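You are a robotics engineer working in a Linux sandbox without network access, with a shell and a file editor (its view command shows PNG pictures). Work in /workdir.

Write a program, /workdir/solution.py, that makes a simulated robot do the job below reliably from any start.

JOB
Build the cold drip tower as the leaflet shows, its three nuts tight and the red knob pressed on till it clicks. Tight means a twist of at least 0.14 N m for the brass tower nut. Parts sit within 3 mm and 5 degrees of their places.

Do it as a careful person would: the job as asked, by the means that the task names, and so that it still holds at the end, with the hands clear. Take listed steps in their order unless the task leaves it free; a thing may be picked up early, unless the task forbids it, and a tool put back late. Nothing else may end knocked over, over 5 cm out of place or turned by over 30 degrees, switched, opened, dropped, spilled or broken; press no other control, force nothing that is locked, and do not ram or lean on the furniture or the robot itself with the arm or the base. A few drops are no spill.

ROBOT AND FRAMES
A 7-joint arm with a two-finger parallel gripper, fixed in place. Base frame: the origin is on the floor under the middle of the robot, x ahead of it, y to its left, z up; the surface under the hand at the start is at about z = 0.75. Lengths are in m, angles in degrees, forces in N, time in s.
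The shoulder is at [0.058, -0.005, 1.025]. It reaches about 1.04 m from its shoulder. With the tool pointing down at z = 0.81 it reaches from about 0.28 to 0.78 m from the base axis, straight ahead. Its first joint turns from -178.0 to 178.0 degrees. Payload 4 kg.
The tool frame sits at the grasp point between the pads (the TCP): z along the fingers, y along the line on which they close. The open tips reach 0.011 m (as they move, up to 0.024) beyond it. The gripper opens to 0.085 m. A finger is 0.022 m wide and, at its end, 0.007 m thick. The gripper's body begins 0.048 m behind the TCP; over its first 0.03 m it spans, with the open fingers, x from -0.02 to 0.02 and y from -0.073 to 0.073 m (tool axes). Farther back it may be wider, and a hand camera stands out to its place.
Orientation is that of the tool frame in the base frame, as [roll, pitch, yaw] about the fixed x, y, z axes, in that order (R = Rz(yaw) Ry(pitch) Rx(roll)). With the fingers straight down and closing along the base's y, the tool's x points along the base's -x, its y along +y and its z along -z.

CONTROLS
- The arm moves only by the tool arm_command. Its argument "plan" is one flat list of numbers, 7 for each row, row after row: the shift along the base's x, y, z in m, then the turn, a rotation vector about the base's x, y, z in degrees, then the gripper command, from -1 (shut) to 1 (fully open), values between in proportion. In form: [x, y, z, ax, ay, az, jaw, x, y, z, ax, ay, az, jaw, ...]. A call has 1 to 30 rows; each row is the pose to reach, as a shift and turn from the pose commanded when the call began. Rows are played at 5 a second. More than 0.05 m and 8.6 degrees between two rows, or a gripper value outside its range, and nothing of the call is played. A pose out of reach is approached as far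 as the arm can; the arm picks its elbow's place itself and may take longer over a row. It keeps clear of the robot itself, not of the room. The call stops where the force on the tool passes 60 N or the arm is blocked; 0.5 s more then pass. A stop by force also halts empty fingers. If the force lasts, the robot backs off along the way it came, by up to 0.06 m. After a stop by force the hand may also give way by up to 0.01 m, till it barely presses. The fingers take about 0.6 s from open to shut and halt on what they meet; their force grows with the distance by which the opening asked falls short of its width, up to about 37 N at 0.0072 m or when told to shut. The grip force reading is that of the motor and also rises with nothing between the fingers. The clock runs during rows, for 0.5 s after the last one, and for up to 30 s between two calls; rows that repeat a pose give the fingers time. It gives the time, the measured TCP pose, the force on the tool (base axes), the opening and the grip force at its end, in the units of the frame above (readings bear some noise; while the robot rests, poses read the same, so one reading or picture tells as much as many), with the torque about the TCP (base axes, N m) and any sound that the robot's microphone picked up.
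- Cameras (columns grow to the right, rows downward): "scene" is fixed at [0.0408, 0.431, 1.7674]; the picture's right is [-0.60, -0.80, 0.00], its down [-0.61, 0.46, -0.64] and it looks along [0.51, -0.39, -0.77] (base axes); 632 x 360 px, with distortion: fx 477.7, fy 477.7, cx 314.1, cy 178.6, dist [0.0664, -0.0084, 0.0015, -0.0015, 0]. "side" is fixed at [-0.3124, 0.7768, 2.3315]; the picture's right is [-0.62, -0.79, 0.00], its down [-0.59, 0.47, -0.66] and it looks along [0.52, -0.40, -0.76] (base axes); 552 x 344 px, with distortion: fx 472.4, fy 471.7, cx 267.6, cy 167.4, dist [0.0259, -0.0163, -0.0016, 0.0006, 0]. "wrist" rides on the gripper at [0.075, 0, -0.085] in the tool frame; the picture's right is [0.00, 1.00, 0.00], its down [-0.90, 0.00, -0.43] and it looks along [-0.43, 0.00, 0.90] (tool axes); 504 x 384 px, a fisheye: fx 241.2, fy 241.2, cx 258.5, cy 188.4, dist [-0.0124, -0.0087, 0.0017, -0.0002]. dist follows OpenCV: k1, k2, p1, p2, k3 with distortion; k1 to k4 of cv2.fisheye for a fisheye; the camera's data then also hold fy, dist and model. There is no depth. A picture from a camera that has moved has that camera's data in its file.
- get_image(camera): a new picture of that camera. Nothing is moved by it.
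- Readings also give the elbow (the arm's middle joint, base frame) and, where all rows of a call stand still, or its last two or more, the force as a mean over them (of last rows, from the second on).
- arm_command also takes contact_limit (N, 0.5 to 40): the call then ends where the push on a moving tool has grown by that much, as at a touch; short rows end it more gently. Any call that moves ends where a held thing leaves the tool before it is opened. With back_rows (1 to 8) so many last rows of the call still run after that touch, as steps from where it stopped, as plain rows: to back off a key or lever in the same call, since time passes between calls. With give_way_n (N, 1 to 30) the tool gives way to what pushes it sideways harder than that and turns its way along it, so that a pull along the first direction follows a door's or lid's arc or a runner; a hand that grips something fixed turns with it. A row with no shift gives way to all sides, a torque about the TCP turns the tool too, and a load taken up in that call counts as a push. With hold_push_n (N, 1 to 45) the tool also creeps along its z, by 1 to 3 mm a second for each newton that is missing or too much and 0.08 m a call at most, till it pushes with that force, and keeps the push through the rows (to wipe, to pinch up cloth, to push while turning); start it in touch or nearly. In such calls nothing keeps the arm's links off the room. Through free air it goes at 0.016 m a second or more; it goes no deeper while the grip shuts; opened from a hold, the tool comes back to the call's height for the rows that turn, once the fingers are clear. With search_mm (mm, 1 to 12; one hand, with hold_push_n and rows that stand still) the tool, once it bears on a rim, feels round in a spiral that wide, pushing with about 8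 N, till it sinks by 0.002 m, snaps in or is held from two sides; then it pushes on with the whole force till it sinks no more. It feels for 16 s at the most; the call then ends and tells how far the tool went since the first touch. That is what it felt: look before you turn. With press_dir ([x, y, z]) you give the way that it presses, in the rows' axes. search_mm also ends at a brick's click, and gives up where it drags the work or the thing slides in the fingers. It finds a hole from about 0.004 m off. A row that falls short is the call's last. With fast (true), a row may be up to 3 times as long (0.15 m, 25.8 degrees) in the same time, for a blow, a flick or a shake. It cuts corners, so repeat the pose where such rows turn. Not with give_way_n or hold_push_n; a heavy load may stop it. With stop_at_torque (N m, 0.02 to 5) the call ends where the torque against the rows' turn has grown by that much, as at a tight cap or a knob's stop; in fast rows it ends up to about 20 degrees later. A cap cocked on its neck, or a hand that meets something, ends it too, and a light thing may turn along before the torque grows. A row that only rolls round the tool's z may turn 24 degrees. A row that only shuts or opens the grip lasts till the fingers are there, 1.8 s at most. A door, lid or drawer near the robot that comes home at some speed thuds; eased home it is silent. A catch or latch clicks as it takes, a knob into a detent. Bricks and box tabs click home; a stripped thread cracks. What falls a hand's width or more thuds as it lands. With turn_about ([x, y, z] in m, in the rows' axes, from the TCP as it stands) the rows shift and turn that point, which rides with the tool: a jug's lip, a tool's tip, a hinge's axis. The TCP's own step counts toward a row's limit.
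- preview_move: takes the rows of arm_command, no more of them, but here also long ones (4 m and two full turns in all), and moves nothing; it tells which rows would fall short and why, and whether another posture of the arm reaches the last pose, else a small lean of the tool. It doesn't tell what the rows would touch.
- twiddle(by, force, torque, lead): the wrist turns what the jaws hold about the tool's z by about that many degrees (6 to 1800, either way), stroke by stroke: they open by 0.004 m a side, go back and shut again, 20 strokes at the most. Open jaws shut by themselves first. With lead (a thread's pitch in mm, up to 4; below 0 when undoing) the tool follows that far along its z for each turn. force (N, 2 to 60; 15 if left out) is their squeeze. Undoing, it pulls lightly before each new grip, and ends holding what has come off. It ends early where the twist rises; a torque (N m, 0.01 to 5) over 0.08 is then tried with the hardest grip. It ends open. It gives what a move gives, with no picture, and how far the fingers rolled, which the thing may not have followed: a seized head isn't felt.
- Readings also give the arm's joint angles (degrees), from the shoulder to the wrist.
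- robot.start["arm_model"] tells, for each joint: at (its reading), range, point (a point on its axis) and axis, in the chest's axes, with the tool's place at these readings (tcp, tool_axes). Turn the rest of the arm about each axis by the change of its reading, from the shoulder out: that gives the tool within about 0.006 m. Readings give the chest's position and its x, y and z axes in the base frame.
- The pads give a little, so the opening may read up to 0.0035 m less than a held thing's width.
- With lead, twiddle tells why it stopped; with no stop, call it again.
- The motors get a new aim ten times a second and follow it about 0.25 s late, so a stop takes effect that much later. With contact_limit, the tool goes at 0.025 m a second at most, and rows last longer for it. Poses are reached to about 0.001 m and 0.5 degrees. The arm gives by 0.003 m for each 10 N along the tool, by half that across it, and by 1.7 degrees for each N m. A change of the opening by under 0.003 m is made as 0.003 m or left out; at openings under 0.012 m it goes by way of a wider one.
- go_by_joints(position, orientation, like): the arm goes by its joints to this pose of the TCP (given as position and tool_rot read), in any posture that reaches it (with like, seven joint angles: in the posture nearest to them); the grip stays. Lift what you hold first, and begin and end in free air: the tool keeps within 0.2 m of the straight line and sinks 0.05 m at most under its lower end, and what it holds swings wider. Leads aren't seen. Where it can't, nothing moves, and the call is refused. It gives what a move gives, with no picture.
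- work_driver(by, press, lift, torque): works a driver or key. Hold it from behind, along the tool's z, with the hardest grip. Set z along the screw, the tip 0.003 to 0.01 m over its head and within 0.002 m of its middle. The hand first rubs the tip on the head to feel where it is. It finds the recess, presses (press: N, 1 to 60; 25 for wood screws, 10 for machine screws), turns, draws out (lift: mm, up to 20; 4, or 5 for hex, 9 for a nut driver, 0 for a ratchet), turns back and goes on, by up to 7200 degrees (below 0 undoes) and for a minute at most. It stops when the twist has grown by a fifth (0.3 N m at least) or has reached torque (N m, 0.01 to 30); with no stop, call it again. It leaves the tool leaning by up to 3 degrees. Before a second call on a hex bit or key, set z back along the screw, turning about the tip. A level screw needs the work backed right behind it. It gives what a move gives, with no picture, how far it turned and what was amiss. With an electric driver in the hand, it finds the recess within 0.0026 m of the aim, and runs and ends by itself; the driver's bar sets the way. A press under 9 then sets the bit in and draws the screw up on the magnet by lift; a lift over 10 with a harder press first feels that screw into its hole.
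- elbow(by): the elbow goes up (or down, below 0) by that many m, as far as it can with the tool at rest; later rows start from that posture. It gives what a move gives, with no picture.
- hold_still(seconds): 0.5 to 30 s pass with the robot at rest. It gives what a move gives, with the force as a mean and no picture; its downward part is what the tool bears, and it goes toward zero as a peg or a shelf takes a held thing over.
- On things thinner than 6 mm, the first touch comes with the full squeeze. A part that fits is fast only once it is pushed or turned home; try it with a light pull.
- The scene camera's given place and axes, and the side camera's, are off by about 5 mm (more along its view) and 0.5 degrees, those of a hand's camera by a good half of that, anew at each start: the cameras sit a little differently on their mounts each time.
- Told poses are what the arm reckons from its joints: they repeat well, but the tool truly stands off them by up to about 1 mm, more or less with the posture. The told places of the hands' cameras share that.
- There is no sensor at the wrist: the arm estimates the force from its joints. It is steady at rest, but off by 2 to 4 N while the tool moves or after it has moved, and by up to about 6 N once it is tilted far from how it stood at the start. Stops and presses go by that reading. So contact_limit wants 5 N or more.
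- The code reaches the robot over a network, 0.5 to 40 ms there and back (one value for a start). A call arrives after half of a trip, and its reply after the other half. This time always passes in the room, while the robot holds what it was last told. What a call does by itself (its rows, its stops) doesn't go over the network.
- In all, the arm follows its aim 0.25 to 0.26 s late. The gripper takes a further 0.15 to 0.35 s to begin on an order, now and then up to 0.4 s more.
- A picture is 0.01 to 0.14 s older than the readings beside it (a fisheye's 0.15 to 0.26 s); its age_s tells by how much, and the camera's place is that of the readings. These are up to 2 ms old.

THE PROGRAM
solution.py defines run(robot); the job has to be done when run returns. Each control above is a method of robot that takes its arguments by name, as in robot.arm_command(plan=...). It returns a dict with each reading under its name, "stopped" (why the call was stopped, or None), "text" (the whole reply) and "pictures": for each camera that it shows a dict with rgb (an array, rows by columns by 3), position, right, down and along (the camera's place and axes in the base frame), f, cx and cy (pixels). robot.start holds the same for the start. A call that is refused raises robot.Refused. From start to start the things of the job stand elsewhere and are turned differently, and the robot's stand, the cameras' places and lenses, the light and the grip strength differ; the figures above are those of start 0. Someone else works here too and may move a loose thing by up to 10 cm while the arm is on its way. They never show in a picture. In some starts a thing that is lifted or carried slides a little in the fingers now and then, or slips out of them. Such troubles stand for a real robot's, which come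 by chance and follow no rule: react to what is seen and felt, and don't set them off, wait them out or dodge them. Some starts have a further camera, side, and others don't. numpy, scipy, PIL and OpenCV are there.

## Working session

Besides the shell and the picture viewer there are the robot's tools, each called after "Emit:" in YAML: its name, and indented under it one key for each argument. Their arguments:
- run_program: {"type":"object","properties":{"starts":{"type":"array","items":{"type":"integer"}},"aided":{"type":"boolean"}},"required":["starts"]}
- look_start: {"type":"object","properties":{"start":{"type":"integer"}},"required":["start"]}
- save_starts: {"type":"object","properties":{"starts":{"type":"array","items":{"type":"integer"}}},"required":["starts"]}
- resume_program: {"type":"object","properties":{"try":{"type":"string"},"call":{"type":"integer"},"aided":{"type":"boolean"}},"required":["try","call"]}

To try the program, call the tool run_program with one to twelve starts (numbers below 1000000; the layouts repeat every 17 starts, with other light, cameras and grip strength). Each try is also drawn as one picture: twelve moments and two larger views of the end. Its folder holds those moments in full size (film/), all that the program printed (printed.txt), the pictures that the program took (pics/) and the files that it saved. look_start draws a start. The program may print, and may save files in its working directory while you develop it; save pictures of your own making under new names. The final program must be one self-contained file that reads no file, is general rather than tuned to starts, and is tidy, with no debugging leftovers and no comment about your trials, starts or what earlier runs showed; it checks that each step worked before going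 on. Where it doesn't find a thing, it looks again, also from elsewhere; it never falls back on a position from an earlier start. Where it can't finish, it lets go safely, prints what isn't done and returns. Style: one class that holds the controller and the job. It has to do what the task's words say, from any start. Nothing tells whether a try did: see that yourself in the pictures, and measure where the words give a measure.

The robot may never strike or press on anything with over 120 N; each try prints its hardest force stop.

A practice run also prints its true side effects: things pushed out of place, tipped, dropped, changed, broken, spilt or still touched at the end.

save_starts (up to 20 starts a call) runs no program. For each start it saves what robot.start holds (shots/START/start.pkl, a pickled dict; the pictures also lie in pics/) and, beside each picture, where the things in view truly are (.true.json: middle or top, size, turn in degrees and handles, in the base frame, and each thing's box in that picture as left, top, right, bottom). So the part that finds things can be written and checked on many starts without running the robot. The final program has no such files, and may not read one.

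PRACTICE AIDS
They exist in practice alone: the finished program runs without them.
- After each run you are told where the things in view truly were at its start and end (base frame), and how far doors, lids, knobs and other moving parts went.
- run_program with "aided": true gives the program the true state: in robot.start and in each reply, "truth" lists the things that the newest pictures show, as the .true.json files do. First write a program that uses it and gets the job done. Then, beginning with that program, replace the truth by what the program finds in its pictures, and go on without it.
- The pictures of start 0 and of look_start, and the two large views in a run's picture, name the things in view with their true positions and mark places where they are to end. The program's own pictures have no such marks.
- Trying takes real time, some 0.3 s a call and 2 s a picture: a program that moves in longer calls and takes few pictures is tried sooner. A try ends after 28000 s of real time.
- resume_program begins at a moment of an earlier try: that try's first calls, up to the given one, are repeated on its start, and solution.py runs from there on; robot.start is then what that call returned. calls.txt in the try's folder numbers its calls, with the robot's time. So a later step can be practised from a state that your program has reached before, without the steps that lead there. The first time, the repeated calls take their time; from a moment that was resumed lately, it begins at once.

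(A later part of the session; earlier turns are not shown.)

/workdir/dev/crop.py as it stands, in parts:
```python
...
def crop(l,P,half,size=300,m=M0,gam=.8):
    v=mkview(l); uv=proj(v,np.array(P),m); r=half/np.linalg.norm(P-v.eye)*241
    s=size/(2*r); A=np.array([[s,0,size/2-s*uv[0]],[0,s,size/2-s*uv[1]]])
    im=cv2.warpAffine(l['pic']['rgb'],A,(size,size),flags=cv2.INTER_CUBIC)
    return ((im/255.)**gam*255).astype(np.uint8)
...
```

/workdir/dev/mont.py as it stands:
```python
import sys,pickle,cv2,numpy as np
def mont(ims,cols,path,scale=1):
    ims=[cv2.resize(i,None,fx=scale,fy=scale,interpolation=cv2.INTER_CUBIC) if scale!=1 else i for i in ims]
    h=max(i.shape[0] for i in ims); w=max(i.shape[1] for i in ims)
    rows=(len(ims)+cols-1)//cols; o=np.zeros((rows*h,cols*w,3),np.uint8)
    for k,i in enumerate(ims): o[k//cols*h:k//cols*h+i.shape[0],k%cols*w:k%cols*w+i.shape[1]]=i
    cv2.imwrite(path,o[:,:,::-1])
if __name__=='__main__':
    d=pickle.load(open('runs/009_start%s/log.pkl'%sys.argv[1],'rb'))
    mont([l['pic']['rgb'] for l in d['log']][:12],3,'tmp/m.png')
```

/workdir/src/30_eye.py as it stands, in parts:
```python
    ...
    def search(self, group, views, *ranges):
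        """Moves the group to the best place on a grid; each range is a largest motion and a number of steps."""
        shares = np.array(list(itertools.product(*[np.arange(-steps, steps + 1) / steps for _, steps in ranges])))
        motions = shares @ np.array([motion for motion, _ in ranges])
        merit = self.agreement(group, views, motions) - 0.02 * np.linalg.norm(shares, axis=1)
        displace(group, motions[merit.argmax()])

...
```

Emit:
run_program:
  starts: [100,101,102,103,104,105]
  aided: false

```text
start 100: the program ran to its end; ended at 1569 s after 760 calls; force stops 0; side effects: none; picture: runs/038_start100/film.png
truly, at the start (base frame, m): tower base middle [0.385, -0.47, 0.877], turned -135.0 degrees; wooden pillar middle [0.526, -0.213, 0.81], turned -150.0 degrees; wooden pillar middle [0.552, -0.258, 0.81], turned -150.0 degrees; wooden pillar middle [0.483, -0.238, 0.81], turned -150.0 degrees; ring shelf middle [0.543, -0.049, 0.756], turned 159.0 degrees; wooden pillar middle [0.509, -0.283, 0.81], turned -150.0 degrees; wooden pillar middle [0.439, -0.263, 0.81], turned -150.0 degrees; wooden pillar middle [0.465, -0.308, 0.81], turned -150.0 degrees; ring shelf middle [0.674, -0.504, 0.756], turned -29.0 degrees; banded carafe middle [0.224, -0.593, 0.785], turned -62.0 degrees; carafe funnel middle [0.313, -0.26, 0.758], turned -34.0 degrees; amber grounds glass middle [0.071, -0.47, 0.781], turned 137.0 degrees; steel filter middle [0.046, -0.593, 0.777], turned 26.0 degrees; spreader dish middle [0.026, -0.74, 0.757], turned -13.0 degrees; blue water glass middle [0.162, -0.694, 0.789], turned -55.0 degrees; valve needle middle [0.411, -0.309, 0.812], turned -150.0 degrees
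truly, at the end (base frame, m): tower base middle [0.386, -0.47, 0.877], turned -135.0 degrees; wooden pillar middle [0.43, -0.514, 0.816], turned 150.0 degrees; wooden pillar middle [0.43, -0.514, 0.928], turned 146.0 degrees; wooden pillar middle [0.326, -0.487, 0.816], turned -120.0 degrees; ring shelf middle [0.371, -0.475, 0.872], turned 105.0 degrees; wooden pillar middle [0.326, -0.487, 0.928], turned 141.0 degrees; wooden pillar middle [0.401, -0.41, 0.816], turned -154.0 degrees; wooden pillar middle [0.402, -0.41, 0.928], turned 154.0 degrees; ring shelf middle [0.389, -0.455, 0.984], turned -14.0 degrees; banded carafe middle [0.386, -0.471, 0.801], turned -91.0 degrees; carafe funnel middle [0.386, -0.471, 0.837], turned 26.0 degrees; amber grounds glass middle [0.385, -0.472, 0.895], turned 121.0 degrees; steel filter middle [0.385, -0.473, 0.895], turned 26.0 degrees; spreader dish middle [0.385, -0.473, 0.93], turned -58.0 degrees; blue water glass middle [0.386, -0.47, 1.009], turned -75.0 degrees; valve needle middle [0.386, -0.47, 1.024], turned 150.0 degrees
Mishap: the amber glass is not where it was seen
The tower is built.

start 101: the program ran to its end; ended at 1495 s after 732 calls; force stops 0; side effects: none; picture: runs/038_start101/film.png
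truly, at the start (base frame, m): tower base middle [0.463, -0.414, 0.877], turned -135.0 degrees; wooden pillar middle [0.64, -0.175, 0.81], turned -162.0 degrees; wooden pillar middle [0.656, -0.224, 0.81], turned -162.0 degrees; wooden pillar middle [0.592, -0.19, 0.81], turned -162.0 degrees; ring shelf middle [0.597, 0.062, 0.756], turned -117.0 degrees; wooden pillar middle [0.608, -0.24, 0.81], turned -162.0 degrees; wooden pillar middle [0.545, -0.206, 0.81], turned -162.0 degrees; wooden pillar middle [0.561, -0.255, 0.81], turned -162.0 degrees; ring shelf middle [0.749, -0.34, 0.756], turned -145.0 degrees; banded carafe middle [0.148, -0.358, 0.785], turned 159.0 degrees; carafe funnel middle [0.268, -0.592, 0.758], turned -164.0 degrees; amber grounds glass middle [0.395, -0.563, 0.781], turned -72.0 degrees; steel filter middle [0.238, -0.801, 0.777], turned 16.0 degrees; spreader dish middle [0.236, -0.435, 0.757], turned -170.0 degrees; blue water glass middle [0.224, -0.681, 0.789], turned 133.0 degrees; valve needle middle [0.507, -0.245, 0.812], turned -162.0 degrees
truly, at the end (base frame, m): tower base middle [0.464, -0.414, 0.877], turned -135.0 degrees; wooden pillar middle [0.479, -0.355, 0.816], turned -162.0 degrees; wooden pillar middle [0.48, -0.354, 0.928], turned 169.0 degrees; wooden pillar middle [0.403, -0.431, 0.816], turned -166.0 degrees; ring shelf middle [0.474, -0.426, 0.872], turned -135.0 degrees; wooden pillar middle [0.404, -0.43, 0.928], turned 173.0 degrees; wooden pillar middle [0.507, -0.458, 0.816], turned 109.0 degrees; wooden pillar middle [0.507, -0.458, 0.928], turned 178.0 degrees; ring shelf middle [0.475, -0.426, 0.984], turned -135.0 degrees; banded carafe middle [0.465, -0.414, 0.801], turned 130.0 degrees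; carafe funnel middle [0.466, -0.414, 0.837], turned 161.0 degrees; amber grounds glass middle [0.464, -0.415, 0.895], turned -57.0 degrees; spreader dish middle [0.464, -0.415, 0.93], turned -145.0 degrees; blue water glass middle [0.464, -0.415, 1.009], turned 162.0 degrees; wooden lid middle [0.464, -0.415, 1.05], turned -109.0 degrees; brass tower nut middle [0.404, -0.431, 0.997], turned 123.0 degrees
The tower is built.

start 102: the program ran to its end; ended at 1990 s after 1109 calls; force stops 0; side effects: none; picture: runs/038_start102/film.png
truly, at the start (base frame, m): tower base middle [0.655, -0.029, 0.877], turned -90.0 degrees; wooden pillar middle [0.491, 0.281, 0.81], turned -86.0 degrees; wooden pillar middle [0.543, 0.285, 0.81], turned -86.0 degrees; wooden pillar middle [0.495, 0.232, 0.81], turned -86.0 degrees; ring shelf middle [0.709, 0.169, 0.756], turned 1.0 degrees; wooden pillar middle [0.546, 0.235, 0.81], turned -86.0 degrees; wooden pillar middle [0.498, 0.182, 0.81], turned -86.0 degrees; wooden pillar middle [0.55, 0.185, 0.81], turned -86.0 degrees; ring shelf middle [0.883, 0.308, 0.756], turned -64.0 degrees; banded carafe middle [0.804, 0.046, 0.785], turned 158.0 degrees; carafe funnel middle [0.446, -0.01, 0.758], turned 152.0 degrees; amber grounds glass middle [0.502, -0.301, 0.781], turned -12.0 degrees; steel filter middle [0.378, -0.431, 0.777], turned -137.0 degrees; spreader dish middle [0.492, -0.166, 0.757], turned -172.0 degrees; blue water glass middle [0.723, -0.485, 0.789], turned 110.0 degrees; valve needle middle [0.527, 0.136, 0.812], turned -86.0 degrees
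truly, at the end (base frame, m): tower base middle [0.628, -0.062, 0.877], turned -100.0 degrees; wooden pillar middle [0.69, -0.073, 0.816], turned -16.0 degrees; wooden pillar middle [0.589, -0.109, 0.816], turned -113.0 degrees; wooden pillar middle [0.607, -0.004, 0.816], turned -110.0 degrees; ring shelf middle [0.623, -0.048, 0.872], turned 21.0 degrees; wooden pillar middle [0.69, -0.073, 0.928], turned -159.0 degrees; wooden pillar middle [0.606, -0.004, 0.928], turned -178.0 degrees; wooden pillar middle [0.588, -0.11, 0.928], turned -168.0 degrees; ring shelf middle [0.644, -0.065, 0.984], turned 80.0 degrees; banded carafe middle [0.63, -0.063, 0.801], turned 14.0 degrees; carafe funnel middle [0.631, -0.063, 0.837], turned -157.0 degrees; amber grounds glass middle [0.629, -0.062, 0.895], turned -28.0 degrees; steel filter middle [0.631, -0.062, 0.895], turned -137.0 degrees; spreader dish middle [0.63, -0.061, 0.93], turned 169.0 degrees; blue water glass middle [0.63, -0.062, 1.009], turned 140.0 degrees; valve needle middle [0.629, -0.062, 1.024], turned -105.0 degrees
Mishap: stopped in row 14: the held thing left the tool; the commanded pose is now the measured one
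Mishap: stopped in row 4: the held thing left the tool; the commanded pose is now the measured one
Mishap: the nut is not where it was seen
The tower is built.

start 103: the program ran to its end; ended at 1694 s after 846 calls; force stops 0; side effects: none; picture: runs/038_start103/film.png
truly, at the start (base frame, m): tower base middle [0.412, -0.451, 0.877], turned -137.0 degrees; wooden pillar middle [0.508, -0.149, 0.81], turned -154.0 degrees; wooden pillar middle [0.531, -0.195, 0.81], turned -154.0 degrees; wooden pillar middle [0.463, -0.17, 0.81], turned -154.0 degrees; ring shelf middle [0.648, -0.103, 0.756], turned 121.0 degrees; wooden pillar middle [0.486, -0.217, 0.81], turned -154.0 degrees; wooden pillar middle [0.418, -0.192, 0.81], turned -154.0 degrees; wooden pillar middle [0.441, -0.239, 0.81], turned -154.0 degrees; ring shelf middle [0.751, -0.413, 0.756], turned 118.0 degrees; banded carafe middle [0.591, -0.329, 0.785], turned -173.0 degrees; carafe funnel middle [0.103, -0.537, 0.758], turned 0.0 degrees; amber grounds glass middle [0.197, -0.344, 0.781], turned 110.0 degrees; steel filter middle [0.184, -0.805, 0.777], turned 146.0 degrees; spreader dish middle [0.236, -0.477, 0.757], turned -180.0 degrees; blue water glass middle [-0.046, -0.575, 0.789], turned -129.0 degrees; valve needle middle [0.386, -0.236, 0.812], turned -154.0 degrees
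truly, at the end (base frame, m): tower base middle [0.412, -0.451, 0.877], turned -137.0 degrees; wooden pillar middle [0.455, -0.496, 0.816], turned 149.0 degrees; wooden pillar middle [0.454, -0.496, 0.928], turned 137.0 degrees; wooden pillar middle [0.352, -0.465, 0.816], turned -115.0 degrees; ring shelf middle [0.416, -0.436, 0.872], turned -17.0 degrees; wooden pillar middle [0.43, -0.391, 0.928], turned 139.0 degrees; wooden pillar middle [0.431, -0.391, 0.816], turned -156.0 degrees; wooden pillar middle [0.352, -0.465, 0.928], turned 146.0 degrees; ring shelf middle [0.398, -0.454, 0.984], turned 103.0 degrees; banded carafe middle [0.413, -0.451, 0.801], turned 85.0 degrees; carafe funnel middle [0.414, -0.45, 0.837], turned -62.0 degrees; amber grounds glass middle [0.412, -0.451, 0.895], turned 82.0 degrees; steel filter middle [0.413, -0.452, 0.895], turned 92.0 degrees; spreader dish middle [0.412, -0.451, 0.93], turned 158.0 degrees; blue water glass middle [0.413, -0.451, 1.009], turned -127.0 degrees; valve needle middle [0.413, -0.451, 1.024], turned 143.0 degrees
Mishap: the carafe is not where it was seen
The tower is built.

start 104: the program ran to its end; ended at 1569 s after 748 calls; force stops 0; side effects: none; picture: runs/038_start104/film.png
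truly, at the start (base frame, m): tower base middle [0.747, 0.028, 0.877], turned -111.0 degrees; wooden pillar middle [0.487, 0.226, 0.81], turned -75.0 degrees; wooden pillar middle [0.537, 0.24, 0.81], turned -75.0 degrees; wooden pillar middle [0.5, 0.178, 0.81], turned -75.0 degrees; ring shelf middle [0.589, 0.352, 0.756], turned 4.0 degrees; wooden pillar middle [0.55, 0.191, 0.81], turned -75.0 degrees; wooden pillar middle [0.513, 0.13, 0.81], turned -75.0 degrees; wooden pillar middle [0.563, 0.143, 0.81], turned -75.0 degrees; ring shelf middle [0.833, 0.229, 0.756], turned 171.0 degrees; banded carafe middle [0.425, -0.127, 0.785], turned -85.0 degrees; carafe funnel middle [0.567, -0.035, 0.758], turned 65.0 degrees; amber grounds glass middle [0.722, -0.182, 0.781], turned 13.0 degrees; steel filter middle [0.454, -0.377, 0.777], turned -158.0 degrees; spreader dish middle [0.461, -0.462, 0.757], turned 90.0 degrees; blue water glass middle [0.674, -0.452, 0.789], turned -4.0 degrees; valve needle middle [0.55, 0.09, 0.812], turned -75.0 degrees
truly, at the end (base frame, m): tower base middle [0.628, -0.039, 0.877], turned -125.0 degrees; wooden pillar middle [0.68, -0.074, 0.816], turned -26.0 degrees; wooden pillar middle [0.572, -0.065, 0.928], turned -110.0 degrees; wooden pillar middle [0.572, -0.064, 0.816], turned -159.0 degrees; ring shelf middle [0.63, -0.023, 0.872], turned -4.0 degrees; wooden pillar middle [0.633, 0.024, 0.928], turned -111.0 degrees; wooden pillar middle [0.634, 0.024, 0.816], turned -142.0 degrees; wooden pillar middle [0.679, -0.073, 0.928], turned -116.0 degrees; ring shelf middle [0.615, -0.045, 0.984], turned 115.0 degrees; banded carafe middle [0.629, -0.037, 0.801], turned -39.0 degrees; carafe funnel middle [0.63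, -0.036, 0.837], turned 96.0 degrees; amber grounds glass middle [0.629, -0.038, 0.895], turned -1.0 degrees; steel filter middle [0.629, -0.037, 0.895], turned -87.0 degrees; spreader dish middle [0.629, -0.037, 0.93], turned 165.0 degrees; blue water glass middle [0.63, -0.038, 1.009], turned 26.0 degrees; valve needle middle [0.63, -0.038, 1.024], turned -89.0 degrees
The tower is built.

start 105: the program ran to its end; ended at 1498 s after 711 calls; force stops 0; side effects: none; picture: runs/038_start105/film.png
truly, at the start (base frame, m): tower base middle [0.478, -0.418, 0.877], turned -127.0 degrees; wooden pillar middle [0.569, -0.108, 0.81], turned -172.0 degrees; wooden pillar middle [0.576, -0.159, 0.81], turned -172.0 degrees; wooden pillar middle [0.519, -0.114, 0.81], turned -172.0 degrees; ring shelf middle [0.808, -0.222, 0.756], turned -49.0 degrees; wooden pillar middle [0.526, -0.166, 0.81], turned -172.0 degrees; wooden pillar middle [0.47, -0.121, 0.81], turned -172.0 degrees; wooden pillar middle [0.477, -0.173, 0.81], turned -172.0 degrees; ring shelf middle [0.686, -0.351, 0.756], turned 118.0 degrees; banded carafe middle [0.31, -0.245, 0.785], turned 167.0 degrees; carafe funnel middle [0.221, -0.337, 0.758], turned 75.0 degrees; amber grounds glass middle [0.237, -0.584, 0.781], turned 2.0 degrees; steel filter middle [0.322, -0.627, 0.777], turned 22.0 degrees; spreader dish middle [0.155, -0.636, 0.757], turned -134.0 degrees; blue water glass middle [0.188, -0.818, 0.789], turned 36.0 degrees; valve needle middle [0.426, -0.153, 0.812], turned -172.0 degrees
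truly, at the end (base frame, m): tower base middle [0.48, -0.383, 0.877], turned -121.0 degrees; wooden pillar middle [0.48, -0.322, 0.816], turned -154.0 degrees; wooden pillar middle [0.425, -0.413, 0.928], turned 151.0 degrees; wooden pillar middle [0.425, -0.413, 0.816], turned -146.0 degrees; ring shelf middle [0.494, -0.39, 0.984], turned -121.0 degrees; wooden pillar middle [0.533, -0.415, 0.928], turned 160.0 degrees; wooden pillar middle [0.532, -0.415, 0.816], turned 143.0 degrees; wooden pillar middle [0.48, -0.321, 0.928], turned 136.0 degrees; ring shelf middle [0.48, -0.368, 0.872], turned -1.0 degrees; banded carafe middle [0.481, -0.382, 0.801], turned 121.0 degrees; carafe funnel middle [0.481, -0.382, 0.837], turned 169.0 degrees; amber grounds glass middle [0.481, -0.384, 0.895], turned 42.0 degrees; spreader dish middle [0.482, -0.384, 0.93], turned -85.0 degrees; blue water glass middle [0.481, -0.383, 1.009], turned 75.0 degrees; valve needle middle [0.481, -0.383, 1.024], turned 174.0 degrees; wooden lid middle [0.481, -0.383, 1.05], turned -6.0 degrees
The tower is built.
```

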